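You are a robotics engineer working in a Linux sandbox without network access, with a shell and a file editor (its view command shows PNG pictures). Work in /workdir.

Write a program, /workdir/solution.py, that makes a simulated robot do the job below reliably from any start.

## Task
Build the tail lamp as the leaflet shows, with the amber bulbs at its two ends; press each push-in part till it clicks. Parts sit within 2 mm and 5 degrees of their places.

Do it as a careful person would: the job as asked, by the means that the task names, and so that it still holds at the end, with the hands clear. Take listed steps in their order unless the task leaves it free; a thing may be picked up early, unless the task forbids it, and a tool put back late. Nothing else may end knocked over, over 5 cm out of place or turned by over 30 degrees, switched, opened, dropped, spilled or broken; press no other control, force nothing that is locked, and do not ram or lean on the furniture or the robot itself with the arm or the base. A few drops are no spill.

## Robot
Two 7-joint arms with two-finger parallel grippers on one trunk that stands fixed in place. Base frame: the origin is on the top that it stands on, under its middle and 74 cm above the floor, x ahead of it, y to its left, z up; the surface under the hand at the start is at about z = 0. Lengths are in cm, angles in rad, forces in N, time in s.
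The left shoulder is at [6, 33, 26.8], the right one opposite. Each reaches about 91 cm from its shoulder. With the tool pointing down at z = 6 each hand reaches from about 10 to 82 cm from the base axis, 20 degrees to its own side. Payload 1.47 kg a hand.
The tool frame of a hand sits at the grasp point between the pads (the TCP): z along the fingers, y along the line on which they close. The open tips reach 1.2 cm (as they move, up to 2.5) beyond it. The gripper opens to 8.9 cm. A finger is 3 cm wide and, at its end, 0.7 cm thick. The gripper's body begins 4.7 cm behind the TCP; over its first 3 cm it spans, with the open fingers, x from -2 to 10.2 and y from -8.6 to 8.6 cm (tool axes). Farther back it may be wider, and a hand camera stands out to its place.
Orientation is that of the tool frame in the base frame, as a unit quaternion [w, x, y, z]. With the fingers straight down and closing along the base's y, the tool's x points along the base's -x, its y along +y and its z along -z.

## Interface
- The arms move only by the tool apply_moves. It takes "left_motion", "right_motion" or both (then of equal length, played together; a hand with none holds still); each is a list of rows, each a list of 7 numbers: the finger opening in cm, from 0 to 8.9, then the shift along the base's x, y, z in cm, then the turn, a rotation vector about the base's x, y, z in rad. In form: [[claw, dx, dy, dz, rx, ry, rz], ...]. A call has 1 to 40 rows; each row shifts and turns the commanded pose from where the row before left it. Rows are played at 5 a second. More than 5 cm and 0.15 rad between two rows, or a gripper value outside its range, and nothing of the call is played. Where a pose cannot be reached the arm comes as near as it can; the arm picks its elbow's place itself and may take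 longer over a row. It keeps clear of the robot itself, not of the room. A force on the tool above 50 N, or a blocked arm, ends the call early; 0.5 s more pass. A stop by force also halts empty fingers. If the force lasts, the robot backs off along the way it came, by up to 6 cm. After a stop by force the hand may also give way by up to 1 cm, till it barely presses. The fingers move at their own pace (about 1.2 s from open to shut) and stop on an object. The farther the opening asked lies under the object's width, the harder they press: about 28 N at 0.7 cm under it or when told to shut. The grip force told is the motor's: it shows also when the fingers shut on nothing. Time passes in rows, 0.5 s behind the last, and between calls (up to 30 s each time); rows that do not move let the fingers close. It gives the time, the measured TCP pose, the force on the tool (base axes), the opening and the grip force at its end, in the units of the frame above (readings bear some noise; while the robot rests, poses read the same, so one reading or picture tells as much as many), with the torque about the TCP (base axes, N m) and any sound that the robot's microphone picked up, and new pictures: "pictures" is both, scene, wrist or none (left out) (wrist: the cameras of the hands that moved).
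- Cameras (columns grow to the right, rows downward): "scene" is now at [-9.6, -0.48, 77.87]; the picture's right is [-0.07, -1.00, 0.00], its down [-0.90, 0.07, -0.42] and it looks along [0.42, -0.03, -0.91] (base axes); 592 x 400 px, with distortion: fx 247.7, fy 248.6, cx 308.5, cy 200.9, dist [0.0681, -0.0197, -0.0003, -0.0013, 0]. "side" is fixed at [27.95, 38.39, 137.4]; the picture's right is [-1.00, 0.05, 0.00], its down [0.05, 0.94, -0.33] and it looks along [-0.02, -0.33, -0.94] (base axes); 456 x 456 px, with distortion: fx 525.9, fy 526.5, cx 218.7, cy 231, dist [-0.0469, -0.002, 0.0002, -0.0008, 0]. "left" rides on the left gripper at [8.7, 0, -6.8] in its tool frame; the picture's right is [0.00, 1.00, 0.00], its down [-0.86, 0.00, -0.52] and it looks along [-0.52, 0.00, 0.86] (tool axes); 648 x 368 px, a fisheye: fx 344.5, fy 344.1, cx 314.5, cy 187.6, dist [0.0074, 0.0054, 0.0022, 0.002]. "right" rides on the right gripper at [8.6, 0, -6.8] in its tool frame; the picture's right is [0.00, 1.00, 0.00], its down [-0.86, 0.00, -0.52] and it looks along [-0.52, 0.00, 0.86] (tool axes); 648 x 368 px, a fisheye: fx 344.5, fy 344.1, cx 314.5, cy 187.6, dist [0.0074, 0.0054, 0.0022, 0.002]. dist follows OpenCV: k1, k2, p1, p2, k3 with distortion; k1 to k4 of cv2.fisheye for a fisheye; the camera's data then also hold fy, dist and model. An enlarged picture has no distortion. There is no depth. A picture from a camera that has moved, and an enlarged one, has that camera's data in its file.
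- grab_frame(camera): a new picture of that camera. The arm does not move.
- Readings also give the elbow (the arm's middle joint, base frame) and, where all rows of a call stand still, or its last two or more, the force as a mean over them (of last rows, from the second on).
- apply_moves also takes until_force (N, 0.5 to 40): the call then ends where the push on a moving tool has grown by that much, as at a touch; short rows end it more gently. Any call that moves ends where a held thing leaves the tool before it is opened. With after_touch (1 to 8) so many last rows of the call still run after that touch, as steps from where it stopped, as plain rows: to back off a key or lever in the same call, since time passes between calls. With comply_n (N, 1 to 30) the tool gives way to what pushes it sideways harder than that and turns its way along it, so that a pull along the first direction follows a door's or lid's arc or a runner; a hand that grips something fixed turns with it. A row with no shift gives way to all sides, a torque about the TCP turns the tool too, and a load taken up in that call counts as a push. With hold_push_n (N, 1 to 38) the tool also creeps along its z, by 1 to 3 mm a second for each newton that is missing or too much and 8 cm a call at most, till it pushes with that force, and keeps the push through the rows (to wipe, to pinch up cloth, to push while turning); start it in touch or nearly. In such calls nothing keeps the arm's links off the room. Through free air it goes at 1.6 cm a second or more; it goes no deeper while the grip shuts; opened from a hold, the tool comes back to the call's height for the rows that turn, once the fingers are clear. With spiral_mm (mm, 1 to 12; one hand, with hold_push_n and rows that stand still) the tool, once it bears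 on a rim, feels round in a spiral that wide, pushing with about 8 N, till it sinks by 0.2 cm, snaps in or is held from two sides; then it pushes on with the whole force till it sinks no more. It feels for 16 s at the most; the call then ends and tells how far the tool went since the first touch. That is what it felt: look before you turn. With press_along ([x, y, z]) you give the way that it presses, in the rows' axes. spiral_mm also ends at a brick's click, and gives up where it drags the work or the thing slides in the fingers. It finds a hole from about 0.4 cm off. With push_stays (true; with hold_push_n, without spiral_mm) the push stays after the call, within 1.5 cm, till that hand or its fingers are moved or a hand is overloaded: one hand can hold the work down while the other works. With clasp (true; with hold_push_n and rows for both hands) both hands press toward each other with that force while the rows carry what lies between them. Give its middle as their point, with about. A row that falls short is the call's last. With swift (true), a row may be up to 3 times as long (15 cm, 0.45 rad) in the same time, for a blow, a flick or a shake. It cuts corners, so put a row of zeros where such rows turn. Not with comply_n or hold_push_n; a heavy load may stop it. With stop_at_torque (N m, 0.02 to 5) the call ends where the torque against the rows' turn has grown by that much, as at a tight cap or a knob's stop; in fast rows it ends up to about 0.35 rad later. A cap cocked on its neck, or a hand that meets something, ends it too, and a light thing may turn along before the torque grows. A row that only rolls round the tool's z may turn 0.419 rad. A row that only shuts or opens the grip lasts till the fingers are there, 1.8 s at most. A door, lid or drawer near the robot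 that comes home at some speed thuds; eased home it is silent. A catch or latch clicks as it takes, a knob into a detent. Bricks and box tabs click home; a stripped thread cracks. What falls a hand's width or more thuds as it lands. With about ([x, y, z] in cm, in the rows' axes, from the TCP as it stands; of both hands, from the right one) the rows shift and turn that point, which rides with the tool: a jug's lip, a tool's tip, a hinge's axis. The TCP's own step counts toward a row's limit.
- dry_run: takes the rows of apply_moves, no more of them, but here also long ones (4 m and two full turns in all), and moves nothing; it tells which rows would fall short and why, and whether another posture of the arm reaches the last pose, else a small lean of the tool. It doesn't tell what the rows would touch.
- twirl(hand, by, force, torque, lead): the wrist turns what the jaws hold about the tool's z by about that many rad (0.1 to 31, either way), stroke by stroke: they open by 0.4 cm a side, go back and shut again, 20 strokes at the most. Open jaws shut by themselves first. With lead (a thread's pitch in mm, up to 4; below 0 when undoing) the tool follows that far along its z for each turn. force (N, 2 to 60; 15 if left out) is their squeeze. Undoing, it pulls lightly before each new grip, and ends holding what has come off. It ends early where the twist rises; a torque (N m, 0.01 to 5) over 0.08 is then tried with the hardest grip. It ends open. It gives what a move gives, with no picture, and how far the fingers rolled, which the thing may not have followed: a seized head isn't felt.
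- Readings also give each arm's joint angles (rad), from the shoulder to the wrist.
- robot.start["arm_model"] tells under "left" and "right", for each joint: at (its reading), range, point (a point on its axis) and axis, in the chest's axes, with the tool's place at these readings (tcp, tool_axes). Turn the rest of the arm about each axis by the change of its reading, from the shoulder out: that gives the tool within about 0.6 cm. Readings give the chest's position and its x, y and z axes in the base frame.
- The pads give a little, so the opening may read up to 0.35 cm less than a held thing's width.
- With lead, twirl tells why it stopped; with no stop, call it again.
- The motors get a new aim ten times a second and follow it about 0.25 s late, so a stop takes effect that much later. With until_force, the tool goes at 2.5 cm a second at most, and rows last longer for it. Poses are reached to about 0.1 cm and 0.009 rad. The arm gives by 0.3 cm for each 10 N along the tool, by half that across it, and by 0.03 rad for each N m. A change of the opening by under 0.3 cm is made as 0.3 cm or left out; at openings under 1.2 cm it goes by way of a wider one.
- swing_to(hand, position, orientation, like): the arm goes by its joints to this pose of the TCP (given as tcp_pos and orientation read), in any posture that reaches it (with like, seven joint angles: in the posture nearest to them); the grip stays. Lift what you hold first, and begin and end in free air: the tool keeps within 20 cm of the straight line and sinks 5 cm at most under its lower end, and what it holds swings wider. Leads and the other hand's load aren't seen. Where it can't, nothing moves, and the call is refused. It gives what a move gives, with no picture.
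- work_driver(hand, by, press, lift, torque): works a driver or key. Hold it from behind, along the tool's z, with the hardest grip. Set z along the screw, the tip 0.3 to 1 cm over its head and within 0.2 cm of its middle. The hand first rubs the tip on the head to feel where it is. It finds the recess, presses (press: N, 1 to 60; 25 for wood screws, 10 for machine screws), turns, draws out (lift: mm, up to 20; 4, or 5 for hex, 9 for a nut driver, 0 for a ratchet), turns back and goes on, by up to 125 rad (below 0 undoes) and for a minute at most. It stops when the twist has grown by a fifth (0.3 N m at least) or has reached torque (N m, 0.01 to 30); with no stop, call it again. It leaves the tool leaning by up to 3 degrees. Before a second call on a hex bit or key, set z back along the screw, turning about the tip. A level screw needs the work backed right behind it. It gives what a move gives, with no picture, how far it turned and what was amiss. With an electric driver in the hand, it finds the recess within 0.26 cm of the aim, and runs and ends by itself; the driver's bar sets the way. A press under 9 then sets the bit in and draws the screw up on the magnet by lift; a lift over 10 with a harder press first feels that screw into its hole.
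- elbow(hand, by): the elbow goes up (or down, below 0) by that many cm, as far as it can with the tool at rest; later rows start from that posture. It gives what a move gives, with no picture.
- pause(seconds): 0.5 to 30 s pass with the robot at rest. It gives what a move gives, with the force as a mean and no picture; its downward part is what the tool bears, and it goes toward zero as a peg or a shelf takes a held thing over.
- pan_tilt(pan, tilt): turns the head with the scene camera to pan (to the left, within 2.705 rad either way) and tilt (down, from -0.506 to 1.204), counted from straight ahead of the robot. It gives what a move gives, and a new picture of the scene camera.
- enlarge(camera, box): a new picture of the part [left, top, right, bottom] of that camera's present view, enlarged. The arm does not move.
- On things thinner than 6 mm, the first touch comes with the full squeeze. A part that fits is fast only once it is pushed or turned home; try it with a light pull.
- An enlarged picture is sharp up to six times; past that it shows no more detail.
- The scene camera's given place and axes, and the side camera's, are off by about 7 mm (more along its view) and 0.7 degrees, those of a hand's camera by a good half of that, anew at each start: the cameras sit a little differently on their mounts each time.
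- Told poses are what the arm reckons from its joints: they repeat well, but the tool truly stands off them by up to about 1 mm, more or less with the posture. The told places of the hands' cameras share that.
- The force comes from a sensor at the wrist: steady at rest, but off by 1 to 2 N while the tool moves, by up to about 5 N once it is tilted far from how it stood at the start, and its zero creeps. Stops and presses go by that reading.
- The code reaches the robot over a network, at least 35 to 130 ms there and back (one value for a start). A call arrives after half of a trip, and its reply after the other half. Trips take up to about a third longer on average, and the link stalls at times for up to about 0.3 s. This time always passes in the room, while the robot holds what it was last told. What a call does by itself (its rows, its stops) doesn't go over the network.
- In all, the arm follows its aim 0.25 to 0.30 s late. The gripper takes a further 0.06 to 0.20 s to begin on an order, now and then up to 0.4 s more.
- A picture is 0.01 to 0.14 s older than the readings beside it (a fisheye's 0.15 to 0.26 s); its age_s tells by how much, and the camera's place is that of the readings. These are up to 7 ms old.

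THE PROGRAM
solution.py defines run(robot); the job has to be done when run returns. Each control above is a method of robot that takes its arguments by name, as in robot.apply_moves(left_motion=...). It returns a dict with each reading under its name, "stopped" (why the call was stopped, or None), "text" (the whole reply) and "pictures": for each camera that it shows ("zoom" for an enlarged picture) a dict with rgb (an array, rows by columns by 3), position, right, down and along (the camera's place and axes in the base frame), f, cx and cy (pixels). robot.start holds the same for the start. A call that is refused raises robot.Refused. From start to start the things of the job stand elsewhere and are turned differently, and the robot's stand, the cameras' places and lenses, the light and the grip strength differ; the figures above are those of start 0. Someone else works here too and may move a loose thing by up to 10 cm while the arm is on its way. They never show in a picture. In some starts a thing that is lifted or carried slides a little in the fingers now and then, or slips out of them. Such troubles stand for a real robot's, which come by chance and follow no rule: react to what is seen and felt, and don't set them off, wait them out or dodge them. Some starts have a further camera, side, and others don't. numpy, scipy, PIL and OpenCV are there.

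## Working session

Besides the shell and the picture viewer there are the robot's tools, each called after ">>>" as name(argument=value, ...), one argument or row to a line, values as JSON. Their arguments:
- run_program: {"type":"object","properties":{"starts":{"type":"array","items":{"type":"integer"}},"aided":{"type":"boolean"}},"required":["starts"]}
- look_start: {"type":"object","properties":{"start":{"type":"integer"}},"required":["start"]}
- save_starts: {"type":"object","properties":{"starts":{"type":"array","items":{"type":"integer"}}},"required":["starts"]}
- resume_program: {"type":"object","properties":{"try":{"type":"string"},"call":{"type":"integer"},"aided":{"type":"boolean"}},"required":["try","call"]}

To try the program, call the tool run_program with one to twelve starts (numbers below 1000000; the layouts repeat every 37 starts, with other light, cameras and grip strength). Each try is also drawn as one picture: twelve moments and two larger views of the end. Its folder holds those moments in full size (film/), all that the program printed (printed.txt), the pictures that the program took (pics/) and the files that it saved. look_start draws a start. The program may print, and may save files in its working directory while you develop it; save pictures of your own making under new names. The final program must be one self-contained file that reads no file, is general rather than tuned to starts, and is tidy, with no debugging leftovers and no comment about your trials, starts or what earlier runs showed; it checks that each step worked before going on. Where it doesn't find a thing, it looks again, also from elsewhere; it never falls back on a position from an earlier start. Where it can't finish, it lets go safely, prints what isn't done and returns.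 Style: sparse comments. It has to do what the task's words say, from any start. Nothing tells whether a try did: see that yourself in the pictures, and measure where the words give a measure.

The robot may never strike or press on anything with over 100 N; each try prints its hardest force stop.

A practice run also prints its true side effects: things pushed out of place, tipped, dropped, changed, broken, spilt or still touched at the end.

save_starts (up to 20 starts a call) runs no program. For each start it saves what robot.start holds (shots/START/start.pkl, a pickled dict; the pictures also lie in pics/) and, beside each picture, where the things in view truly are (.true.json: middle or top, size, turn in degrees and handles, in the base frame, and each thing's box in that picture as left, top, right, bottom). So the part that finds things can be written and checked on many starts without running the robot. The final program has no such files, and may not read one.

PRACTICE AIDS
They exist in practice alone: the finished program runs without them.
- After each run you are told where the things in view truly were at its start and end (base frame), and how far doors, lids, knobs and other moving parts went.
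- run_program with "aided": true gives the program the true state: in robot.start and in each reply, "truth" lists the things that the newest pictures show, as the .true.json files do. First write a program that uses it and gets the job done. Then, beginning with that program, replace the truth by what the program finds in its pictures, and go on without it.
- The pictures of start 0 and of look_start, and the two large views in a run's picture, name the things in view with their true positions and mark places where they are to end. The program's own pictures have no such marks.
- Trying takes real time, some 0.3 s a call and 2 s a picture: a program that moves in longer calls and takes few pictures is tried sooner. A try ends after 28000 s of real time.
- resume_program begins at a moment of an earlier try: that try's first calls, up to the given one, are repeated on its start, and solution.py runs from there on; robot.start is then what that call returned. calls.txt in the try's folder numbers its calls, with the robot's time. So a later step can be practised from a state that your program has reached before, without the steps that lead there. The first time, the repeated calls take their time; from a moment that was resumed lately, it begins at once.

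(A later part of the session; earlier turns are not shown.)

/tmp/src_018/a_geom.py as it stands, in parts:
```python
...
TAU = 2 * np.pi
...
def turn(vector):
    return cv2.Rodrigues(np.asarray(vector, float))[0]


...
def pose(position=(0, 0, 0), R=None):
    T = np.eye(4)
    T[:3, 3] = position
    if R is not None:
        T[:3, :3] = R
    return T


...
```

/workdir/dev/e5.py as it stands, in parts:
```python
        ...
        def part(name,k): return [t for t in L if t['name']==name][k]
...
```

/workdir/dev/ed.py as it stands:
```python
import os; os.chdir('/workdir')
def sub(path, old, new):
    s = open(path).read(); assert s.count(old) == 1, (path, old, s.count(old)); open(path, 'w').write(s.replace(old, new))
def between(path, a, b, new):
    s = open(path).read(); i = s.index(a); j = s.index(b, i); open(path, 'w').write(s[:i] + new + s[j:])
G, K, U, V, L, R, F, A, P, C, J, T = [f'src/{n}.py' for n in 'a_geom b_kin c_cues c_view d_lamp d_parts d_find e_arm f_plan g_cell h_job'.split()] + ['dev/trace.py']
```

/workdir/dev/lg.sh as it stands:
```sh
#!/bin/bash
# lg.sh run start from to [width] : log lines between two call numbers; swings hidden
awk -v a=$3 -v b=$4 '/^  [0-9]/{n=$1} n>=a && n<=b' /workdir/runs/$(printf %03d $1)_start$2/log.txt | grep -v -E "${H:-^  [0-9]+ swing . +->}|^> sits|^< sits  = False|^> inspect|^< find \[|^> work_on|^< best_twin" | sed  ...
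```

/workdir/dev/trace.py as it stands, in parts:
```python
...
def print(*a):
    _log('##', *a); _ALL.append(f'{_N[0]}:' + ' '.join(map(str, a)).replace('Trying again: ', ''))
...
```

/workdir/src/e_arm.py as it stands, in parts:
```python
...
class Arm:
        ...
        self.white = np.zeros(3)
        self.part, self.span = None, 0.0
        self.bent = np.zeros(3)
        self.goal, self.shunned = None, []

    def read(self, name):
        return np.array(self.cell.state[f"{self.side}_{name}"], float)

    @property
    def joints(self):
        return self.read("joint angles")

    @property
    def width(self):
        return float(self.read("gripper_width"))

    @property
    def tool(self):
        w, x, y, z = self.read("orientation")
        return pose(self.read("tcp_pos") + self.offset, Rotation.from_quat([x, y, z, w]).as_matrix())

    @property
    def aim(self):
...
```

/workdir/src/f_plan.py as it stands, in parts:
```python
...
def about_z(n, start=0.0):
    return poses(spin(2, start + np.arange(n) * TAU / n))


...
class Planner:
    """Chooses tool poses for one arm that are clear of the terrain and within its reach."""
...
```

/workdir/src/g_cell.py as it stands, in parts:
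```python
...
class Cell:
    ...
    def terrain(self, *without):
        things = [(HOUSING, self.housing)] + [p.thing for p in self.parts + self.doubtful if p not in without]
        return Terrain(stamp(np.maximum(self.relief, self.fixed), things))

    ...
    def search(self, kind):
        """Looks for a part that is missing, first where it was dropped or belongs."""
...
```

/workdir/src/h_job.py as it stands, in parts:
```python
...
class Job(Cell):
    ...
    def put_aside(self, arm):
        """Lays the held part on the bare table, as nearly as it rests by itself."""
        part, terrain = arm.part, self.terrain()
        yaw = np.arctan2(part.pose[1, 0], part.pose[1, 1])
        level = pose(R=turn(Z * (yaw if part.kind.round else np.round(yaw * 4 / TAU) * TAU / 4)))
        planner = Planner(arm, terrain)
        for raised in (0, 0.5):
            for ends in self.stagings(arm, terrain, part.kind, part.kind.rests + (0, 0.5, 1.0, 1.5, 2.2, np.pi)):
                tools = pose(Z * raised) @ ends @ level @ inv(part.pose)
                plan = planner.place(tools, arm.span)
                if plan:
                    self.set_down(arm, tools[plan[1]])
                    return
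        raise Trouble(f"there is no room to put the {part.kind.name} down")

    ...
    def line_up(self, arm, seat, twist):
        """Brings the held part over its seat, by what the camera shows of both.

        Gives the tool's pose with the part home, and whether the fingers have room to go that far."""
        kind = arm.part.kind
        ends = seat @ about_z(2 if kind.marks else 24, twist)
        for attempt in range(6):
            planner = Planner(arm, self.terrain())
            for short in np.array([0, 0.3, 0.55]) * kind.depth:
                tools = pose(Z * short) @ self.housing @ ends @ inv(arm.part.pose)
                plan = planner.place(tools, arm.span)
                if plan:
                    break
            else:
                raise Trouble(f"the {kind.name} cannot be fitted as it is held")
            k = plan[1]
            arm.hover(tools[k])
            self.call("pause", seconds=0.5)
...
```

```bash
cd /workdir && for a in "1 548 559" "3 452 465" "12 535 547" "7 652 664" "12 640 668" "10 640 659" "12 1040 1057"; do set -- $a; echo "== $a"; sh dev/lg.sh 22 $1 $2 $3 230 | grep -E "^< (direct|find_held|inspect|refit)|^##" | sed -E 's/direct <[^>]*> //' ; done
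```

```text
== 1 548 559
< inspect = [right [V110 V111 V112]] <round reflector [22.63 -48.14 0.89] t36 y3 s0.50>
< {[23.32 -13.35 1.8 ] t0 y33} = [4.41 {[0.1 0.72 3.85] t150 y82} 3.18 {[23.32 -13.35 2.05] t0 y-125}] pitch 30 tip [-0.07 -0.5 1.71] pick tilt 17
< find_held V113 = <round reflector [0.82 0 2.76] t151 y83 s0.70> moved [-0.01 0 0.01] [0 -0.02 0 ]
## Trying again: the round reflector cannot be fitted as it is held.
== 3 452 465
< inspect = [right [V98 V99 V100]] <round reflector [29.11 -28.8 2.04] t1 y0 s0.51>
< {[34.51 -0.89 1.8 ] t0 y-82} = [2.70 {[-0.18 0.12 3.71] t160 y-34} 3.18 {[34.51 -0.89 2.05] t0 y42}] pitch 20 tip [-0.88 0.59 1.39] pick tilt 19
< find_held V101 = <round reflector [1.14 0.02 2.47] t162 y-35 s0.84> moved [-0.02 0.02 -0.02] [0 -0.02 0 ]
## Trying again: the round reflector cannot be fitted as it is held.
== 12 535 547
< inspect = [right [V123 V124 V125]] <round reflector [24.86 -34.44 0.96] t1 y-0 s0.54>
< {[26.49 5.29 1.8 ] t0 y-83} = [3.57 {[0.23 0.06 3.79] t150 y15} 3.18 {[26.49 5.29 2.05] t0 y172}] pitch 30 tip [-0.97 -0.25 1.65] pick tilt 31
< find_held V126 = <round reflector [1.24 0.01 2.58] t151 y17 s0.78> moved [-0.02 0.01 -0.02] [0 -0.01 0 ]
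## Trying again: the round reflector cannot be fitted as it is held.
== 7 652 664
< inspect = [left [V133 V134 V135]] <grommet [25.41 47.07 0.89] t1 y0 s0.50>
< {[39.69 -3.17 1.45] t0 y162} = [2.42 {[-0.02 -0.01 3.54] t170 y-152} 2.20 {[39.69 -3.17 1.69] t0 y134}] pitch -10 tip [-0.41 -0.22 1.07] pick tilt 11
< find_held V136 = <grommet [-0.46 0.02 2.53] t169 y-152 s0.84> moved [-0.02 0.02 -0.03] [0 -0.02 0 ]
## Trying again: the grommet cannot be fitted as it is held.
== 12 640 668
< inspect = [left [V140 V141 V142]] <grommet [19.19 33.44 0.82] t2 y0 s0.60>
< {[30.79 14.42 1.45] t0 y-83} = [5.31 {[1.32 0.2 3.56] t130 y-171} 2.20 {[30.79 14.42 1.69] t0 y73}] pitch -50 tip [-0.57 -0.09 1.95] pick tilt 51
< find_held V143 = <grommet [-1.29 0.01 2.71] t129 y-166 s0.73> moved [-0.04 0.01 -0.06] [0 -0.01 0 ]
## Trying again: the grommet cannot be fitted as it is held.
== 10 640 659
< inspect = [right [V122 V123 V124]] <small lens [32.18 -18.93 1.36] t87 y61 s1.00>
< {[29.21 0.46 2.85] t0 y-177} = None
< {[29.21 0.46 2.85] t0 y-177} = [3.54 {[0 -2.06 3.96] t140 y-90} 4.20 {[29.21 0.46 2.65] t0 y-177}] pitch 40 tip [0 -0.53 2.14] pick tilt 47
< find_held V125 = <small lens [-0.12 0.02 2.8 ] t138 y-90 s0.80> moved [-0.03 0.02 -0.28] [0 0.03 0 ]
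## Trying again: the small lens cannot be fitted as it is held.
== 12 1040 1057
< inspect = [right [V229 V230 V231]] <relay [37.44 0.62 4.98] t18 y99 s1.00>
< refit_housing [V229 V230 V231] = [{[32.54 0.02 -0.02] t0 y-83} 0.39] moved [-0.1 0.02 -0.02] 0.005
< {[38.13 0.7 2.3 ] t0 y-83} = [1.24 {[-0.27 -1.71 4.32] t140 y-99} 2.80 {[38.13 0.7 2.1 ] t0 y97}] pitch 40 tip [-0.02 -0.13 2.42] pick tilt 22
< {[38.13 0.7 2.3 ] t0 y-83} = [1.24 {[-0.27 -1.71 4.32] t140 y-99} 2.80 {[38.13 0.7 2.1 ] t0 y97}] pitch 40 tip [-0.02 -0.13 2.42] pick tilt 22
< find_held V232 = <relay [0.01 0 2.78] t140 y-149 s0.70> moved [-0.01 0 0.01] [-0.63 -0.01 -0.76]
## Trying again: the relay cannot be fitted as it is held.
```

```bash
cd /workdir && cat > /tmp/e4.py <<'E'
exec(open('/workdir/dev/ed.py').read())
sub(J,'''        ends = seat @ about_z(2 if kind.marks else 24, twist)
        for attempt in range(6):
            planner = Planner(arm, self.terrain())
''','''        for attempt in range(6):
            planner = Planner(arm, self.terrain())
            ends = seat @ (about_z(2, twist) if kind.marks else about_z(24, arm.part.yaw))
''')
sub(J,'''        yaw = np.arctan2(part.pose[1, 0], part.pose[1, 1])
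        level = pose(R=turn(Z * (yaw if part.kind.round else np.round(yaw * 4 / TAU) * TAU / 4)))
''','''        level = pose(R=turn(Z * (part.yaw if part.kind.round else np.round(part.yaw * 4 / TAU) * TAU / 4)))
''')
sub(R,'''    @property
    def thing(self):''','''    @property
    def yaw(self):
        """Of a held part: the turn about its axis that brings the fingers' line onto y."""
        return np.arctan2(self.pose[1, 0], self.pose[1, 1])

    @property
    def thing(self):''')
E
python /tmp/e4.py; for a in "10 225 354" "16 385 490"; do set -- $a; echo "== $a"; sh dev/lg.sh 22 $1 $2 $3 230 | grep -E "^< (find_held|inspect)|^##|^> (set_down|pick)|STOP" | sed -E 's/direct <[^>]*> //; s/pick (left|right) <[^>]*>/pick \1/' ; done
```

```text
== 10 225 354
< inspect = [left [V55 V56 V57]] <amber bulb [24.81 9.73 0.95] t88 y68 s0.52>
> pick left {[-1.96 -0.49 1.78] t80 y-166} 1.96
> set_down left {[23.16 8.75 3 ] t170 y120}
 237 l [0 0 -8.86]  -> [23.15 8.74 3.02] t10 F[-0.2 -0.2 0.9] w1.93 g21 STOP touch 
< inspect = [left [V58 V59 V60]] <amber bulb [23.15 8.95 0.98] t90 y32 s1.00>
> pick left {[-1.98 -0.38 1.78] t80 y-169} 1.96
> set_down left {[23.16 8.75 3 ] t170 y120}
 260 l [0 0 -8.9]  -> [23.17 8.75 3.14] t10 F[0.2 -0.2 0.8] w1.93 g20 STOP touch 
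< inspect = [left [V61 V62 V63]] <amber bulb [23.18 8.9 1.01] t90 y32 s1.00>
> pick left {[-1.97 -0.46 1.78] t80 y-167} 1.96
> set_down left {[23.16 8.75 3 ] t170 y120}
 283 l [0 0 -8.86]  -> [23.16 8.79 3.09] t10 F[0.2 -0.3 0.9] w1.93 g28 STOP touch 
< inspect = [left [V64 V65 V66]] <amber bulb [23.29 9.02 1.04] t90 y6 s1.00>
> pick left {[-2.02 -0.03 1.78] t80 y-179} 1.96
> set_down left {[23.16 8.75 3 ] t170 y120}
 306 l [0 0 -8.7]  -> [23.14 8.74 3.13] t10 F[-0.1 -0.2 0.7] w1.93 g22 STOP touch 
< inspect = [left [V67 V68 V69]] <amber bulb [22.98 8.78 1.02] t90 y31 s1.00>
> pick left {[-2.01 -0.21 1.78] t80 y-174} 1.96
> set_down left {[23.16 8.75 3 ] t170 y120}
 329 l [0 0 -8.78]  -> [23.18 8.75 3.12] t10 F[0.2 -0.2 0.6] w1.96 g28 STOP touch 
< inspect = [left [V70 V71 V72]] <amber bulb [23.3 8.95 1.01] t89 y69 s1.00>
> pick left {[-2.02 -0.03 1.78] t80 y-179} 1.96
> set_down left {[23.16 8.75 3 ] t170 y120}
 352 l [0 0 -8.54]  -> [23.14 8.73 2.95] t10 F[0.4 -0.6 0.8] w1.96 g22 STOP touch 
## GAVE UP
== 16 385 490
< inspect = [left [V83 V84 V85]] <clear bulb [28.64 17.95 1.01] t90 y59 s1.00>
> pick left {[-0.31 1.96 3.25] t140 y99} 1.96
> set_down left {[30.97 16.86 3.25] t140 y-30}
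 401 l [0 0 -8.6]  -> [30.98 16.79 3.15] t40 F[1 -0.6 0.9] w1.98 g28 STOP touch 
< inspect = [left [V86 V87 V88]] <clear bulb [29.03 17.95 2.45] t177 y-155 s1.00>
> pick left {[-1.38 -1.43 1.45] t60 y46} 1.96
> set_down left {[29.64 17.62 2.97] t150 y-30}
 423 l [0 0 -9.1]  -> [29.62 17.6 2.96] t30 F[0.7 -0.2 0.8] w1.94 g28 STOP touch 
< inspect = [left [V89 V90 V91]] <clear bulb [28.6 17.95 0.92] t88 y62 s1.00>
> pick left {[-0.13 1.85 3.73] t140 y94} 1.96
> set_down left {[31.11 17.85 3.73] t140 y-0}
 445 l [0 0 -8.57]  -> [31.13 17.85 3.57] t40 F[0.9 0 1.4] w1.98 g28 STOP touch 
< inspect = [left [V92 V93 V94]] <clear bulb [29.37 17.84 2.42] t177 y-90 s1.00>
> pick left {[1.39 -1.19 0.89] t40 y-40} 1.96
> set_down left {[30.13 17.34 2.81] t130 y150}
 466 l [0 0 -9.06]  -> [30.15 17.3 2.7 ] t50 F[0.5 -0.2 1.5] w2.01 g28 STOP touch 
< inspect = [left [V95 V96 V97]] <clear bulb [28.61 17.87 1.01] t90 y63 s1.00>
> pick left {[1.55 0.86 3.63] t140 y29} 1.96
> set_down left {[30.79 16.96 3.63] t140 y-30}
 488 l [0 0 -8.59]  -> [30.78 16.95 3.5 ] t40 F[0.6 -0.1 0.8] w1.94 g27 STOP touch 
## GAVE UP
```

```bash
cd /workdir && python dev/lv.py 22 16:83,84,85,86,87,88,89,90,91 s=.5
```

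```text
(no output)
```

View /workdir/pics/m.png

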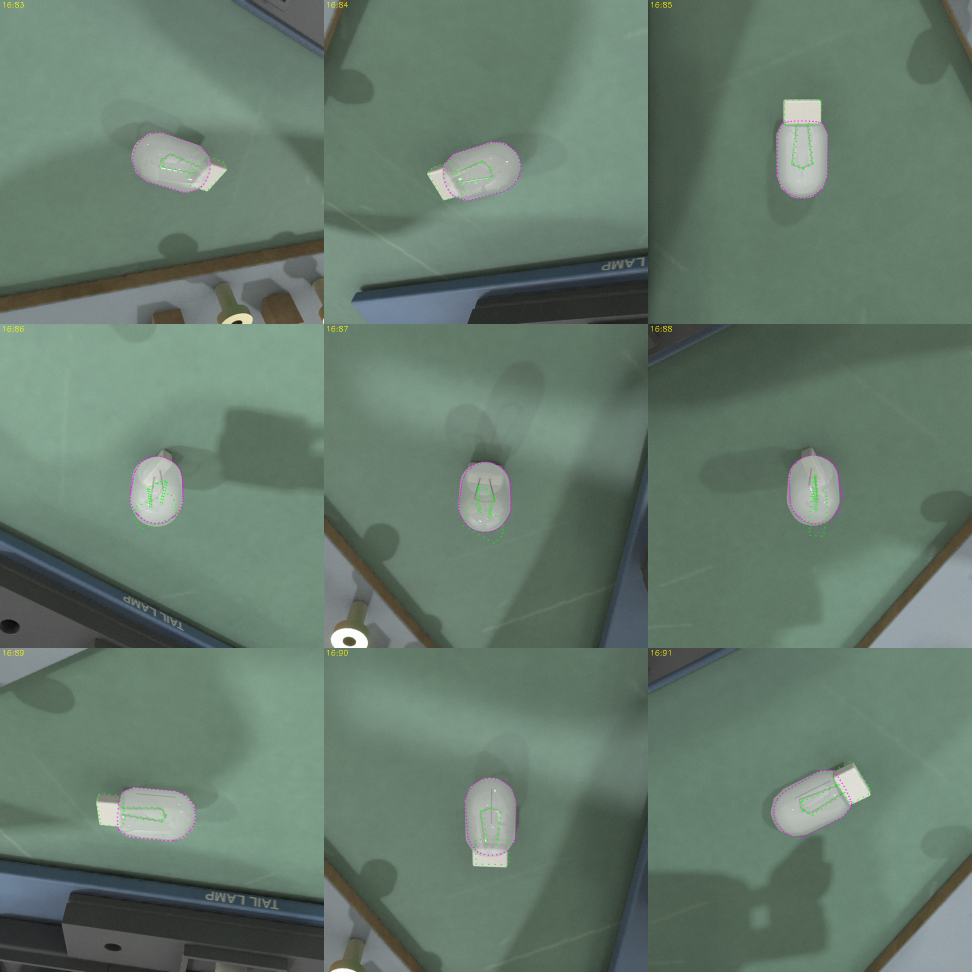

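```bash
cd /workdir && for a in "1 889 1013" "12 996 1040" "16 1105 1242"; do set -- $a; echo "== $a"; sh dev/lg.sh 22 $1 $2 $3 230 | grep -E "^< (find_held|inspect|refit|press|line_up)|^##|^> (set_down|pick|refind)|STOP|hold_push" | sed -E 's/direct <[^>]*> //; s/pick (left|right) <[^>]*>/pick \1/; s/\[(left|right) \[(V[0-9]+)[^>]*\]\]/\2/' |cut -c1-150 | head -42; done
```

```text
== 1 889 1013
< inspect = V178 <relay [17.01 -33.55 1.38] t91 y-68 s0.57>
> pick right {[2.01 -0.07 1.1 ] t40 y-2} 2.80
> set_down right {[35.58 -17.94 3.48] t130 y150}
 910 r [0 0 -9.38]  -> [35.6 -17.93 3.49] t50 F[1.2 0.1 1 ] w2.89 g28 STOP touch 
< inspect = V181 <relay [34.83 -17.34 1.42] t92 y-104 s1.00>
> pick right {[-1.68 0.18 3.5 ] t110 y174} 2.80
> set_down right {[33.95 -16.44 3.15] t160 y-30}
 931 r [0 0 -9.36]  -> [34.02 -16.41 3.11] t20 F[0.9 0.5 0.7] w2.83 g27 STOP touch 
< inspect = V184 <relay [35.22 -17.02 1.43] t91 y-116 s1.00>
> pick right {[-2.01 0.58 3.86] t120 y164} 2.80
> set_down right {[33.64 -16.26 3.56] t150 y-30}
 951 r [0 0 -9.56]  -> [33.64 -16.22 3.48] t30 F[0.9 0.8 1 ] w2.75 g27 STOP touch 
< inspect = V187 <relay [35.06 -17.14 1.39] t92 y-112 s1.00>
> pick right {[-1.79 0.35 3.55] t110 y169} 2.80
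> set_down right {[33.91 -16.41 3.29] t160 y-30}
 971 r [0 0 -9.53]  -> [34.01 -16.38 3.28] t20 F[1 0.7 0.7] w2.83 g28 STOP touch 
< inspect = V190 <relay [35.07 -17.1 1.39] t91 y-113 s1.00>
> pick right {[-1.79 0.35 3.55] t110 y169} 2.80
> set_down right {[33.91 -16.41 3.29] t160 y-30}
 991 r [0 0 -9.55]  -> [33.92 -16.42 3.28] t20 F[0.9 0.8 0.7] w2.83 g27 STOP touch 
< inspect = V193 <relay [35.12 -17.12 1.39] t92 y-111 s1.00>
> pick right {[-1.79 0.35 3.55] t110 y169} 2.80
> set_down right {[33.91 -16.41 3.29] t160 y-30}
 1011 r [0 0 -9.54]  -> [33.94 -16.37 3.27] t20 F[0.7 0.6 0.6] w2.83 g22 STOP touch 
## GAVE UP
== 12 996 1040
< inspect = V224 <relay [30.9 -42.53 2.14] t0 y50 s0.54>
> pick right {[-0.18 -0.75 4.99] t160 y-104} 2.80
< find_held V227 = <relay [0.25 0.01 2.94] t160 y-102 s0.78> moved [-0.01 0.01 0 ] [0.01 0 0.02]
< find_held V228 = <relay [0.25 0.01 2.94] t160 y-102 s0.78> moved [0 0 0] [0 0 0]
< refit_housing [V228] = [{[32.63 0.03 0.01] t0 y-83} 0.84] moved [0.05 -0.11 0.02] -0.004
< line_up = [{[38.89 0.64 7.34] t160 y-5} True]
 1025 r [-0.01 -0.17 -6.87]  -> [38.89 0.72 7.99] t20 F[-0.8 0.3 0.1] w2.76 g27 STOP touch 
 1026 r [0 0 0] hold_push_n=5 -> [38.9 0.73 7.98] t20 F[-1.7 -0.5 3.6] w2.76 g28 
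 1031 r [0 0 -2.71]  -> [38.13 0.76 9.76] t0 F[-1.1 0 1.2] w0.00 g22 STOP touch 
 1036 l [0 0 -2.71]  -> [38.15 0.69 9.7 ] t0 F[0.1 1 0.4] w0.00 g22 STOP touch 
 1039 l [0 0 -2.71]  -> [38.18 0.61 9.67] t0 F[0.2 0.6 0.3] w0.00 g22 STOP touch 
< press = False
== 16 1105 1242
< inspect = V221 <relay [21.21 -34.69 3.03] t0 y140 s0.60>
> pick right {[-0.27 -0.59 6.14] t140 y-115} 2.80
< find_held V224 = <relay [1.95 0.01 3.42] t140 y73 s0.63> moved [-0.02 0.01 -0.02] [-1.98 0 -2.36]
< find_held V225 = <relay [1.95 0.01 3.42] t140 y73 s0.63> moved [0 0 0] [0 0 0]
< refit_housing [V225] = [{[24.56 3.53 0 ] t0 y146} 0.00] moved [0 0 0] -0.000
> refind_housing right
< refit_housing [V226 V227 V228] = [{[24.6 3.54 0.01] t0 y146} 0.14] moved [0.03 0.01 0.01] 0.002
< refit_housing [V226 V227 V228] = [{[23.71 1.61 0.03] t0 y149} 0.41] moved [-0.06 0.08 0.03] 0.001
< refit_housing [V226 V227 V228] = [{[23.71 1.61 0.03] t0 y149} 0.41] moved [-0.06 -0.12 0.03] 0.001
< refit_housing [V226 V227 V228] = [{[23.7 1.61 0.03] t0 y149} 0.41] moved [0.14 -0.12 0.03] 0.001
< find_held V229 = <relay [1.95 0.01 3.42] t140 y73 s0.63> moved [0 0 0] [0 0 0]
< refit_housing [V229] = [{[23.72 1.64 0 ] t0 y149} 0.10] moved [0.01 0.02 0 ] 0.001
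> refind_housing right
< refit_housing [V230 V231 V232] = [{[23.73 1.6 0.04] t0 y149} 0.48] moved [0.02 -0.01 0.04] -0.002
< refit_housing [V230 V231 V232] = [{[23.73 1.6 0.04] t0 y149} 0.48] moved [0.02 -0.01 0.04] -0.002
< refit_housing [V230 V231 V232] = [{[23.72 1.6 0.03] t0 y149} 0.47] moved [0.02 -0.21 0.03] -0.001
< refit_housing [V230 V231 V232] = [{[23.73 1.6 0.04] t0 y149} 0.48] moved [0.02 -0.01 0.04] -0.002
< refit_housing [V233] = [{[23.73 1.6 0 ] t0 y149} 0.10] moved [0 0 0] 0.000
> refind_housing right
< refit_housing [V234 V235 V236] = [{[23.67 1.62 0.02] t0 y149} 0.41] moved [-0.05 0.02 0.02] 0.002
< refit_housing [V234 V235 V236] = [{[23.67 1.62 0.02] t0 y149} 0.41] moved [-0.05 0.02 0.02] 0.002
< refit_housing [V234 V235 V236] = [{[23.84 1.52 0.02] t0 y149} 0.36] moved [-0.08 -0.08 0.02] 0.002
< refit_housing [V234 V235 V236] = [{[23.79 1.82 0.01] t0 y149} 0.34] moved [0.07 0.02 0.01] 0.000
< refit_housing [V237] = [{[23.67 1.62 0 ] t0 y149} 0.10] moved [0 0 0] 0.000
> refind_housing right
< refit_housing [V238 V239 V240] = [{[23.67 1.63 0.03] t0 y149} 0.43] moved [0 0.01 0.03] -0.001
< refit_housing [V238 V239 V240] = [{[23.67 1.63 0.03] t0 y149} 0.43] moved [0 0.01 0.03] -0.001
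< refit_housing [V238 V239 V240] = [{[23.83 1.53 0.03] t0 y149} 0.35] moved [-0.04 -0.09 0.03] -0.001
< refit_housing [V238 V239 V240] = [{[23.8 1.84 0.03] t0 y149} 0.35] moved [-0.08 0.02 0.03] -0.002
< refit_housing [V241] = [{[23.74 1.77 0 ] t0 y149} 0.05] moved [0.08 0.14 0 ] 0.003
> refind_housing right
< refit_housing [V242 V243 V244] = [{[23.68 1.62 0.01] t0 y149} 0.44] moved [0.01 0 0.01] 0.001
< refit_housing [V242 V243 V244] = [{[23.68 1.62 0.01] t0 y149} 0.44] moved [0.01 0 0.01] 0.001
< refit_housing [V242 V243 V244] = [{[23.68 1.62 0.01] t0 y149} 0.44] moved [-0.19 0.19 0.01] 0.001
< refit_housing [V242 V243 V244] = [{[23.81 1.83 0.01] t0 y149} 0.35] moved [-0.06 0.01 0.01] -0.001
< refit_housing [V245] = [{[23.7 1.66 0 ] t0 y149} 0.05] moved [0.02 0.03 0 ] 0.001
> refind_housing right
< refit_housing [V246 V247 V248] = [{[23.68 1.64 0.01] t0 y149} 0.43] moved [-0.01 0.01 0.01] 0.000
< refit_housing [V246 V247 V248] = [{[23.68 1.64 0.01] t0 y149} 0.43] moved [-0.01 0.01 0.01] 0.000
< refit_housing [V246 V247 V248] = [{[23.83 1.55 0 ] t0 y149} 0.38] moved [-0.05 -0.08 0 ] -0.000
< refit_housing [V246 V247 V248] = [{[23.8 1.84 0 ] t0 y149} 0.35] moved [-0.09 0.02 0 ] -0.001
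## Trying again: the relay does not line up with its seat.
```

```bash
cd /workdir && sh dev/lg.sh 22 10 735 785 190 | cut -c1-190
```

```text
< inspect = [right [V136 V137 V138]] <round reflector [35.73 -46.86 1.91] t1 y0 s0.54>
< direct <round reflector [35.73 -46.86 1.91] t1 y0 s0.54> {[23.33 0.11 1.8 ] t0 y-177} = [1.98 {[0 0 3.52] t180 y131} 3.18 {[23.33 0.11 2.05] t0 y-37}] pitch -0 tip [0 0 1.05] pick tilt 1
> pick right <round reflector [35.73 -46.86 1.91] t1 y0 s0.54> {[0 0 3.52] t180 y131} 3.18
 738 r [0 0 0] -> [33.87 -45.95 12.89] t0 F[0.1 -0.6 -0.3] w3.89 g0 
 740 r [0 0 -6.71]  -> [35.7 -46.85 4.46] t1 F[0.4 -0.8 -0.2] w3.89 g0 
 741 r [0 0 0] -> [35.7 -46.85 4.47] t1 F[0.3 -0.9 -0.1] w3.20 g22 
 742 r [0 0 7.76] -> [35.66 -46.83 12.21] t1 F[0.6 -0.6 -0.2] w3.20 g22 
< find_held V139 = <round reflector [0 -0.02 2.55] t180 y130 s0.90> moved [-0.01 -0.02 -0.01] [0 0.01 0 ]
> insert right {[5.84 -5.34 1.8 ] t0 y0}
> line_up right {[5.84 -5.34 1.8 ] t0 y0} 0
< find_held V140 = <round reflector [0 -0.02 2.55] t180 y130 s0.90> moved [0 0 0] [0 0 0]
< refit_housing [V140] = [{[29.45 -5.01 -0.01] t0 y-177} 0.71] moved [0.04 -0.06 0 ] -0.008
< line_up = [{[23.35 0.04 5.31] t180 y-92} False]
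 749 r [0.01 -0.02 -7.41]  -> [23.37 0.02 5.51] t0 F[0 -0.7 0.1] w3.20 g22 STOP touch 
 750 r [0 0 0] hold_push_n=5 -> [23.39 0.08 5.49] t0 F[-0.3 -1.8 5.8] w3.20 g22 
 751 r [0 0 0] -> [23.38 0.07 5.5 ] t0 F[0.2 -0.7 0.1] w3.76 g0 
 752 r [0 0 5.89] -> [23.34 0.02 11.17] t0 F[0.2 -1 -0.4] w3.76 g0 
< insert = False
> press right round reflector {[5.84 -5.34 1.8 ] t0 y0}
 753 r [0 0 0] -> [23.35 0.02 11.16] t0 F[0.2 -1.1 -0.4] w0.00 g23 
 755 r [0 0 -5.62]  -> [23.35 0.01 6.24] t0 F[0.3 -1.5 0.5] w0.00 g22 STOP touch 
 756 r [0 0 0] hold_push_n=32 -> [23.39 0.06 6.11] t1 F[0 -0.7 0.1] w0.00 g22 HEARD snap STOP the force on the tool passed its limit at 55 N (the readings are from 
 757 r [0 0 4.91] -> [23.35 -0.01 11.21] t1 F[0.2 -0.7 -0.5] w0.00 g23 
 759 l [0 0 0] -> [26.06 32.93 54.31] t0 F[0.7 -0.3 0.2] w0.00 g23 
 761 l [0 0 -5.62]  -> [23.31 -0.06 6.01] t0 F[0.3 0.3 0.8] w0.00 g22 STOP touch 
 762 l [0 0 0] hold_push_n=32 -> [23.37 -0.1 6 ] t1 F[-0.3 1.9 5.5] w0.00 g22 STOP the force on the tool passed its limit at 54 N (the readings are from 
 763 l [0 0 5.15] -> [23.39 0.02 11.05] t1 F[0.4 -0.1 0.1] w0.00 g23 
 765 l [0 0 -5.62]  -> [23.41 0.09 6 ] t0 F[0.8 0 0.9] w0.00 g22 STOP touch 
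 766 l [0 0 0] hold_push_n=32 -> [23.49 0.04 6.03] t1 F[1.3 0.1 0.9] w0.00 g22 STOP the force on the tool passed its limit at 61 N (the readings are from 
 767 l [0 0 5.15] -> [23.39 0.16 11.36] t1 F[0.4 -0.3 -0.1] w0.00 g23 
< press = False
< work_on = False
 769 r [0 0 0] -> [26.04 -33 54.29] t0 F[0.3 -0.6 -0.6] w8.87 g0 
< inspect = [right [V141 V142 V143]] <round reflector [23.38 0.03 2.78] t1 y-0 s1.00>
< refit_housing [V141 V142 V143] = [{[29.48 -4.96 0.02] t0 y-177} 0.60] moved [0 0.01 0.04] 0.005
< sits = True
> press right round reflector {[5.84 -5.34 1.8 ] t0 y0}
 779 r [0 0 0] -> [22.39 1.88 13.81] t0 F[0.3 -1.1 -0.3] w0.00 g22 
 781 r [0 0 -5.62]  -> [23.37 0.03 6.2 ] t0 F[0.4 -0.7 0.3] w0.00 g22 STOP touch 
 782 r [0 0 0] hold_push_n=32 -> [23.35 0.03 6.14] t0 F[-1.2 -4.6 34.9] w0.00 g22 
 783 r [0.3 0.57 6.49] -> [23.26 -0.13 11.17] t0 F[0.1 -0.6 -0.4] w0.00 g22 
< press = True
< work_on = True
 785 l [0 0 0] -> [26.11 33.03 54.23] t0 F[0.5 -0.1 0.5] w8.87 g0 
```

```bash
cd /workdir && cat > dev/ins.py <<'E'
# insertion statistics: touch height over home, spiral, outcome
import re,glob,sys,numpy as np,collections
rows=collections.defaultdict(list)
for f in sorted(sum([glob.glob('/workdir/runs/%03d_start*/log.txt'%int(r)) for r in sys.argv[1].split(',')],[])):
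    L=open(f).read().split('\n'); kind=None
    for i,l in enumerate(L):
        m=re.match(r'< find_held V\d+ = <([a-z ]+) \[',l)
        if m: kind=m[1]
        m=re.match(r'< line_up += \[\{\[(.*?)\] t(\d+) y-?\d+\} (\w+)',l)
        if not m: continue
        T=np.array(m[1].split(),float); s=''; n=L[i+1].split()[0]
        for k in L[i+1:i+22]:
            p=re.search(r'-> \[(.*?)\] t',k)
            if p and ('until_force' in k or 'hold_push' in k):
                d=np.array(p[1].split(),float)-T
                if 'w0.00' in k: s+=' p' if 'hold_push' in k else ''
                else: s+=' %s%.2f'%('S(%.2f)'%np.hypot(*d[:2]) if 'spiral' in k else 'P' if 'hold_push' in k else '',d[2])
            if 'snap' in k and not k.startswith('<'): s+='*'
            if k.startswith('> line_up') or k.startswith('##'): s+=' X'; break
            if k.startswith('< work_on'): s+='' if 'True' in k else ' FAIL'; break
        rows[kind].append(f'{f.split("start")[1][:-8]}:{n} t{180-int(m[2])}{m[3][0]}{s}')
for k,v in rows.items():
    if len(sys.argv)<3 or any(a in k for a in sys.argv[2:]): print(k,'|',' | '.join(v))
E
python dev/ins.py 18,22 relay bulb | cut -c1-2600; python dev/lv.py 22 16:224,229 12:227,228 s=.5 c=4
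```

```text
amber bulb | 0:304 t0T 0.52 P-0.18* -1.99 | 0:329 t1T 0.10 P-0.35* -2.03 | 1:224 t1T 0.15 P-0.39* -4.14 | 12:215 t0T 0.17 P0.02* -1.85 | 12:240 t10T 0.11 P0.02* -2.90 | 16:212 t1T 0.91 S(0.30)0.15 P-0.12* | 16:318 t13F 0.66 S(0.42)0.19 P0.16 p* | 3:216 t0T 0.15 P-0.43* | 4:217 t0T 0.18 P0.03* | 4:272 t30F 0.21 P0.20 p* | 7:213 t0T 0.19 P-0.33* -2.04 | 7:238 t0T 0.08 P-0.58* -1.73 | 9:214 t11T 0.89 S(0.22)0.35 P0.21* -1.96 | 9:240 t10T 0.20 P-0.71* -2.06 | 0:213 t10T 0.04 P-0.10* | 0:239 t0T 0.12 P-0.04* | 1:221 t9T 0.89 S(0.17)0.13 P0.00* | 1:271 t1T 0.18 P0.08* | 10:215 t11T 0.16 P0.01* | 12:215 t0T 0.19 P0.04* | 12:243 t0T 0.91 S(0.21)0.55 P-0.11* | 16:213 t10T 0.58 P0.00* | 16:329 t11T 0.16 P0.02* | 3:216 t10T 0.12 P-0.09* | 3:265 t0T 0.64 S(0.10)0.06 P-0.19* | 7:219 t10T 0.15 P0.01* | 7:244 t0T 0.15 P-0.01* | 9:217 t0T 0.17 P0.02* | 9:246 t0T 0.12 P0.00*
clear bulb | 0:354 t1T 0.14 P-0.04* -1.82 | 0:379 t1T 0.16 P0.02* -2.80 | 1:346 t1T 0.16 P0.01* | 1:442 t30F 0.81 S(0.17)1.15 X | 12:266 t1T 0.14 P0.00* -2.02 | 12:354 t20F 0.19 P0.17 p* | 16:351 t29F 0.80 S(0.55)0.84 X | 16:376 t1T 1.74 X | 16:403 t7T 1.02 S(0.26)0.86 X | 16:409 t7T 0.94 S(0.49)0.75 X | 16:418 t0T 0.86 S(0.20)0.78 X | 16:446 t1T 0.99 S(0.31)0.84 X | 16:452 t1T 0.97 S(0.20)0.86 X | 16:458 t1T 0.99 S(0.56)0.82 X | 16:486 t1T 0.88 S(0.34)0.75 X | 16:492 t1T 2.87 X | 16:519 t1T 2.90 X | 16:546 t1T 0.73 S(0.21)0.20 P-0.26* -2.66 | 3:322 t0T 0.13 P-0.59* -1.97 | 3:347 t1T 0.17 P-0.32* | 4:303 t4T 0.22 P-0.10* -2.66 | 4:328 t1T 0.22 P-0.01* -2.84 | 7:263 t1T 0.13 P-0.61* -1.87 | 7:288 t11T 0.19 P-0.51* -3.18 | 9:265 t0T 0.29 P-0.20* -1.94 | 9:290 t9T 0.19 P-0.06* -3.94 | 0:264 t14T 0.67 S(0.24)0.05* P0.02 | 0:363 t1T 0.18 P0.05* | 1:296 t0T 0.19 P0.03* | 1:335 t2T 0.11 P-0.01* | 10:381 t1T 0.12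 P-0.02* | 10:423 t2T 0.28 P0.11* | 12:269 t11T 0.76 S(0.07)0.14 P-0.02* | 12:298 t0T 0.95 S(0.39)0.39 P0.36 FAIL | 16:354 t10T 0.81 S(0.13)0.16 P-0.02* | 3:294 t9T 0.20 P-0.02* | 3:319 t1T 0.22 P0.08* | 7:292 t9T 0.72 S(0.17)0.06* P0.01 | 7:321 t13F 1.05 S(0.25)0.22 P0.22 FAIL | 9:274 t8T 0.14 P-0.02* | 9:301 t1T 0.21 P0.09*
small bulb | 0:405 t0T 0.43 S(0.19)-0.23 P-0.60* -2.18 | 1:501 t8T 0.19 P-0.63* X | 12:385 t1T 0.39 P-0.63* p* | 16:572 t1T 0.56 S(0.04)0.09* P-0.57 -2.02 | 3:377 t1T 0.15 P-0.54* -1.52 | 4:353 t1T 0.10 P-0.65* -2.15 | 7:313 t1T 0.35 P-0.50* -1.99 | 9:315 t1T 0.57 S(0.10)-0.01* P-0.58 -1.11 | 0:388 t1T 0.38 P-0.32* | 1:360 t1T 0.14 P-0.42* | 12:394 t1T 0.20 P-0.01* | 16:513 t1T 0.16 P-0.44* | 3:345 t1T 0.50 P-0.46* | 7:396 t0T 0.18 P-0.12* | 9:326 t0T 0.14 P-0.19*
relay | 0:946 t20T 0.67 S(0.22)0.22 P0.21 p* X | 12:851 t20T 0.71 S(0.18)0.11 P0.11 p* X | 16:1029 t29T 0.77 S(0.04)-0.02* P-0.05 X | 3:810 t38T 0.95 S(0.32)0.33 P0.30 p* X | 4:698 t38T 1.01 S(0.30)0.47 P0.46 p* X | 7:902 t20T 0.66 S(0.29)-0.02 P-0.02 p* X | 9:818 t20T 0.80 S(0.06)0.21 P0.21 p* X | 0:2009 t20T 0.93 S(0.19)0.39 P0.39 p* | 10:1246 t41T 0.71 S(0.24)0.06 P0.06 p* | 12:1025 t20T 0.65 P0.64 FAIL | 12:1095 t53T 0.64 P0.61 p* | 16:1231 t20T 0.94 S(0.31)0.40 P0.40 p* | 3:845 t49F 0.56 P0.28 p* | 7:912 t21T 0.97 S(0.27)0.46 P0.46 p* | 9:1065 t30T 0.65 P0.59 p*
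```

View /workdir/pics/m.png

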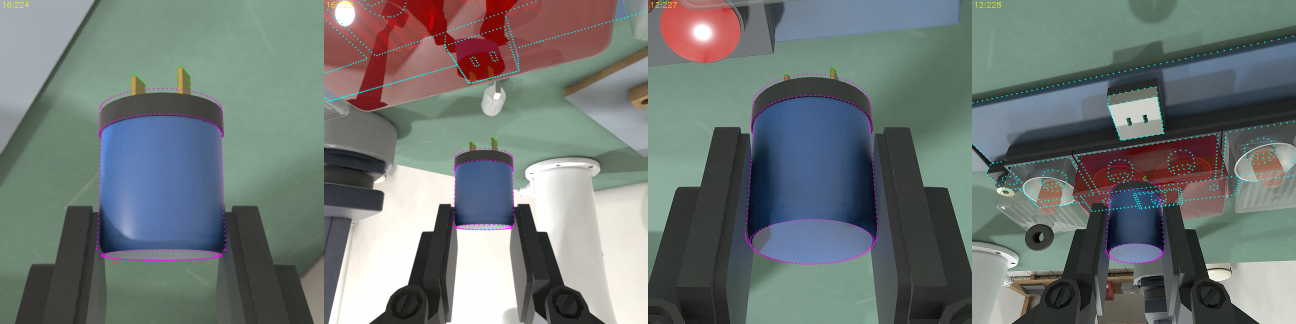

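```bash
cd /workdir && python dev/ins.py 22 cup lens refl grom coll | sed -E 's/ \| 0:[0-9]+ t[0-9]+[TF] [^|]*X//g; s/0\././g' | cut -c1-1500; sh dev/lg.sh 22 9 575 597 200 | grep -v "^< direct" | cut -c1-170
```

```text
reflector cup | 0:76 t0T .00 P.00 FAIL | 0:110 t10T -.05 P-.06 FAIL | 0:144 t0T -.03 P-.03 FAIL | 0:178 t1T .74 S(.12)-.08 P-.08 FAIL | 1:76 t0T .92 S(.10).02 P.02 FAIL | 1:111 t0T .06 P.06 FAIL | 1:147 t1T .02 P.01 FAIL | 1:182 t0T .00 P-.01 FAIL | 10:76 t1T -.06 P-.07 FAIL | 10:110 t0T .03 P.03 FAIL | 10:144 t0T .03 P.03 FAIL | 10:180 t1T -.01 P-.02 FAIL | 12:76 t0T .81 S(.14)-.02 P-.03 FAIL | 12:111 t10T .02 P.01 FAIL | 12:145 t0F .05 P.04 FAIL | 12:180 t0T .78 S(.13)-.02 P-.01 FAIL | 16:76 t0T .01 P.00 FAIL | 16:110 t10T -.01 P-.01 FAIL | 16:144 t0T .40 P.00 FAIL | 16:178 t9T .86 S(.16).05 P.04 FAIL | 3:76 t1T -.05 P-.05 FAIL | 3:110 t0T .06 P.06 FAIL | 3:144 t0T -.01 P.00 FAIL | 3:178 t0T .03 P.02 FAIL | 7:76 t0T .04 P.03 FAIL | 7:111 t0T .55 P.02 FAIL | 7:145 t0T -.01 P-.01 FAIL | 7:179 t1T .85 S(.19)-.02 P-.03 FAIL | 9:78 t1T .22 P.22 FAIL | 9:112 t0T -.01 P-.02 FAIL | 9:146 t1T .03 P.02 FAIL | 9:180 t0T .01 P.00 FAIL
indicator lens | 0:415 t10T .18 P-.04* | 1:402 t0T .49 S(.14).22 P-.07* | 1:432 t0T .15 P-.05* | 10:563 t0T .26 P.04* | 10:588 t10T .25 P.06* | 12:426 t2T .67 S(.04).31 P.16* | 12:452 t1T .48 S(.14).17 P-.04* | 16:567 t1T .61 S(.09).24 P.04* | 16:596 t30T .17 P.16 p* | 3:370 t0T .12 P-.46* | 3:395 t0T .16 P-.45* | 7:422 t10T .17 P-.07* | 7:460 t19T .18 P.17 p* | 9:353 t30T .60 S(.13).22 P.21 p* | 9:385 t0T .19 P-.01*
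red lens | 0:656 t0T 1.79 S(1.37).31 P.24 p | 1:459 t0T .11 P-.09* | 10:613 t0T .21 P.00* | 12:484 t0T .49 S(.13).17 P.00* | 16:627 t0T .13 P-.18* | 3:420 t0T .53 S(.09).08 P-.53* | 7:490 t0T .20 P-.04* | 9:410 t11T 3.76 X | 9:457 t16T .70 S(.50)-.15 P-.16 p*
small lens | 1:530 t30T .56 S(.19).12 P.10 p* | 10:690 t7T .36 P.10* | 12:519 t38T .55 S(.13).03 P.03 p* | 16:652 t3T .30 P.12* | 3:446 t3T .25 P-.29* | 7:541 t54T .38 P.02 p* | 9:497 t12T .24 P.01*
round reflector | 0:1040 t1F .04 P.04 | 1:590 t10F .84 S(.08).19 P.15 p* | 1:646 t11F .16 P.15 p* | 10:719 t1F .24 P.23 p* | 10:749 t0F .20 P.18 p* p p | 12:578 t1F .19 P.18 p* | 12:637 t30F .11 P.09 p* | 16:677 t11F .84 S(.10).10 P.09 p* | 16:708 t0F .20 P.18 p* | 3:495 t0F .12 P.09 p* | 3:529 t19F .30 P.12 p* | 7:573 t29F .93 S(.15).25 P.25 p* | 7:636 t1F .92 S(.13).17 P.15 p* | 9:525 t51F .26 P.25 p* | 9:568 t38F .24 P.23 p*
grommet | 0:1495 t20F .84 S(.89)-.05 P-.04 | 1:697 t0F .11 P.09 p* | 10:901 t10F .31 P.30 p* | 10:982 t0F .12 P.12 p* | 12:699 t0F .85 S(.49).10 P.10 | 16:911 t2F .25 P.24 p* | 3:619 t0F .77 S(.27).12 P.12 p* | 3:678 t18F .21 P.18 p* | 7:696 t2F .16 P.16 p* | 7:730 t30F 1.02 S(.07).85 X | 7:768 t0F .82 S(.05).14 P.13 p* | 9:700 t1F .88 S(.41).17 P.14
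steel collar | 0:1823 t20F 2.49 S(.19).67 P.66 p* | 0:1979 t21F -.54 P-.54 p FAIL | 1:785 t0F 1.54 S(.14).21 P.21 p | 1:851 t31F -.04 P-.15 FAIL | 10:1058 t1F 1.54 S(.10).11 P.10 p | 12:933 t0F 2.48 S(.09).33 P.32 p* | 16:969 t41F -.10 P-.07 FAIL | 3:712 t0F .12 P.11 p | 3:743 t1F 1.43 S(.17).18 P.16 p | 7:837 t41F .28 P.25 p | 7:873 t20F 1.57 S(.18).20 P.19 p | 9:932 t29F 1.31 S(.34).26 P.28 p* | 9:992 t20F -.35 P-.39 FAIL
 575 r [0 0 -5.62]  -> [29.36 -1.75 6.22] t0 F[-0.7 -0.8 1.4] w0.00 g22 STOP touch 
 576 r [0 0 0] hold_push_n=32 -> [29.33 -1.74 6.06] t0 F[-2.9 -3.7 31.3] w0.00 g22 HEARD snap 
 577 r [0.39 0.52 6.64] -> [29.23 -1.76 11.14] t0 F[-0.7 -0.6 0.2] w0.00 g23 
< press = True
< work_on = True
 579 l [0 0 0] -> [26.06 33.02 54.29] t0 F[-0.2 -0.3 -0.9] w8.88 g0 
< inspect = [left [V118 V119]] <grommet [24.47 53.35 0.93] t10 y-0 s0.43>
> pick left <grommet [24.47 53.35 0.93] t10 y-0 s0.43> {[-0.47 -0.31 3.96] t170 y-146} 2.20
 590 l [0 0 0] -> [26.29 52.48 11.71] t0 F[0 -0.2 -0.7] w2.88 g0 
 594 l [0.06 -0.09 -7.57]  -> [23.59 52.97 3.93] t5 F[-0.3 -0.1 -0.5] w2.88 g0 
 595 l [0 0 0] -> [23.54 53.02 3.96] t5 F[0 0.5 1.3] w1.63 g1 
 596 l [0 0 0] -> [23.54 53.01 3.85] t5 F[-0.1 0 -0.8] w2.83 g0 
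## Trying again: the fingers missed the grommet.
 597 l [0 0 7.57] -> [23.48 53.06 11.5 ] t5 F[-0.1 -0.1 -0.8] w2.83 g0 
> survey [24.47 53.35 1 ] 30
```

```bash
cd /workdir && sh dev/lg.sh 22 9 598 870 200 | grep -E "^< (inspect|find_held)|^##|^> (pick|set_down)| g[0-9]+ STOP|<grommet.*s0...>$" | sed -E 's/pick (left|right) <[^>]*>/pick \1/' | cut -c1-130 | head -50; python dev/lv.py 22 9:118,119 s=.6 c=2
```

```text
 <grommet [24.47 53.35 0.93] t10 y-0 s0.43>
 <grommet [18.41 55.3 0.94] t179 y0 s0.64>
 doubtful <grommet [21.53 48.56 1.19] t93 y-82 s0.23>
< inspect = [left [V124 V125 V126]] <grommet [18.46 55.25 0.86] t179 y-0 s0.64>
> pick left {[1.28 0.23 -1.71] t60 y-170} 1.32
> set_down left {[19.52 9.51 2.97] t160 y-120}
 633 l [0 0 -9.45]  -> [19.52 9.5 2.85] t20 F[-0.1 0.1 -0.7] w1.12 g10 STOP touch 
< inspect = [left [V127 V128 V129]] <grommet [20.59 11.55 1.01] t89 y-27 s1.00>
> pick left {[-1.23 -1.7 1.43] t80 y54} 2.20
## Trying again: the arm stopped: stopped (left hand): the force on the tool passed its limit at 89 N (the readings are from after
< inspect = [left [V130 V131 V132]] <grommet [20.63 11.6 0.98] t88 y-28 s1.00>
> pick right {[-1.09 -1.51 2.7 ] t120 y54} 2.20
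> set_down right {[18.3 -6.38 2.7 ] t120 y-90}
 674 r [0 0 -9.22]  -> [18.28 -6.36 2.63] t60 F[-0.5 -0.4 0.3] w1.88 g6 STOP touch 
< inspect = [left [V133 V134 V135]] <grommet [18.23 -8.38 0.9 ] t1 y0 s1.00>
> pick left {[0.12 -0.38 3.38] t180 y-72} 2.20
< find_held V136 = <grommet [-0.45 0.01 2.37] t179 y-72 s0.84> moved [-0.05 0.01 -0.07] [0 -0.01 0 ]
< find_held V137 = <grommet [-0.45 0.01 2.37] t179 y-72 s0.84> moved [0 0 0] [0 0 0]
 700 l [-0.03 -0.14 -7.71]  -> [34.08 19 5.65] t1 F[-0.1 0.2 -0.6] w1.96 g8 STOP touch 
 701 l [0 0 0] hold_push_n=8 spiral_mm=3 -> [34.15 18.57 4.94] t0 F[-0.1 0.2 0 ] w2.16 g14 STOP it sank and bears again, or is hel
 710 r [0 0 -6.06]  -> [34.23 18.94 6.57] t0 F[-0.9 -0.7 0.5] w0.00 g20 STOP touch 
 717 l [0 0 -6.06]  -> [34.2 18.93 6.35] t0 F[-0.7 0.1 -0.5] w0.00 g23 STOP touch 
 723 r [0 0 -6.06]  -> [34.19 19.03 6.34] t0 F[-0.5 -0.7 -0.5] w0.00 g21 STOP touch 
## Trying again: the grommet is not where it was.
 <grommet [24.47 53.35 0.93] t10 y-0 s0.43>
 <grommet [25.58 33.19 1.12] t56 y-16 s0.22>
 doubtful <grommet [21.53 48.56 1.19] t93 y-82 s0.23>
## GAVE UP
## Trying again: the grommet is not where it was.
 <grommet [24.47 53.35 0.93] t10 y-0 s0.43>
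 doubtful <grommet [21.53 48.56 1.19] t93 y-82 s0.23>
< inspect = [left [V152 V153 V154]] <grommet [24.31 53.45 0.93] t3 y-0 s0.43>
> pick left {[-0.42 -0.37 3.96] t170 y-139} 2.20
 786 l [0 0 8.81] -> [23.69 53.12 4.67] t8 F[-0.1 0.2 -0.4] w1.73 g0 STOP the held thing left the tool 
## Trying again: the grommet slipped out.
 <grommet [24.12 53.66 0.93] t5 y-1 s0.54>
 doubtful <grommet [21 43.75 1.09] t59 y-17 s0.23>
< inspect = [left [V159 V160 V161]] <grommet [24.1 53.61 0.89] t1 y0 s0.54>
> pick left {[0.56 0.23 3.83] t180 y22} 2.20
## Trying again: the grommet slipped out.
 <grommet [31.59 32.61 1.81] t179 y-0 s0.55>
< inspect = [left [V166 V167 V168]] <grommet [31.66 32.6 1.79] t178 y-0 s0.55>
> make_room <grommet [31.66 32.6 1.79] t178 y-0 s0.55>
## Trying again: the fingers find no way to the grommet.
< inspect = [left [V169 V170 V171]] <grommet [31.62 32.62 1.77] t178 y0 s0.55>
> make_room <grommet [31.62 32.62 1.77] t178 y0 s0.55>
## Trying again: the fingers find no way to the grommet.
< inspect = [left [V172 V173 V174]] <grommet [31.63 32.62 1.75] t177 y159 s0.55>
> make_room <grommet [31.63 32.62 1.75] t177 y159 s0.55>
## Trying again: the fingers find no way to the grommet.
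```

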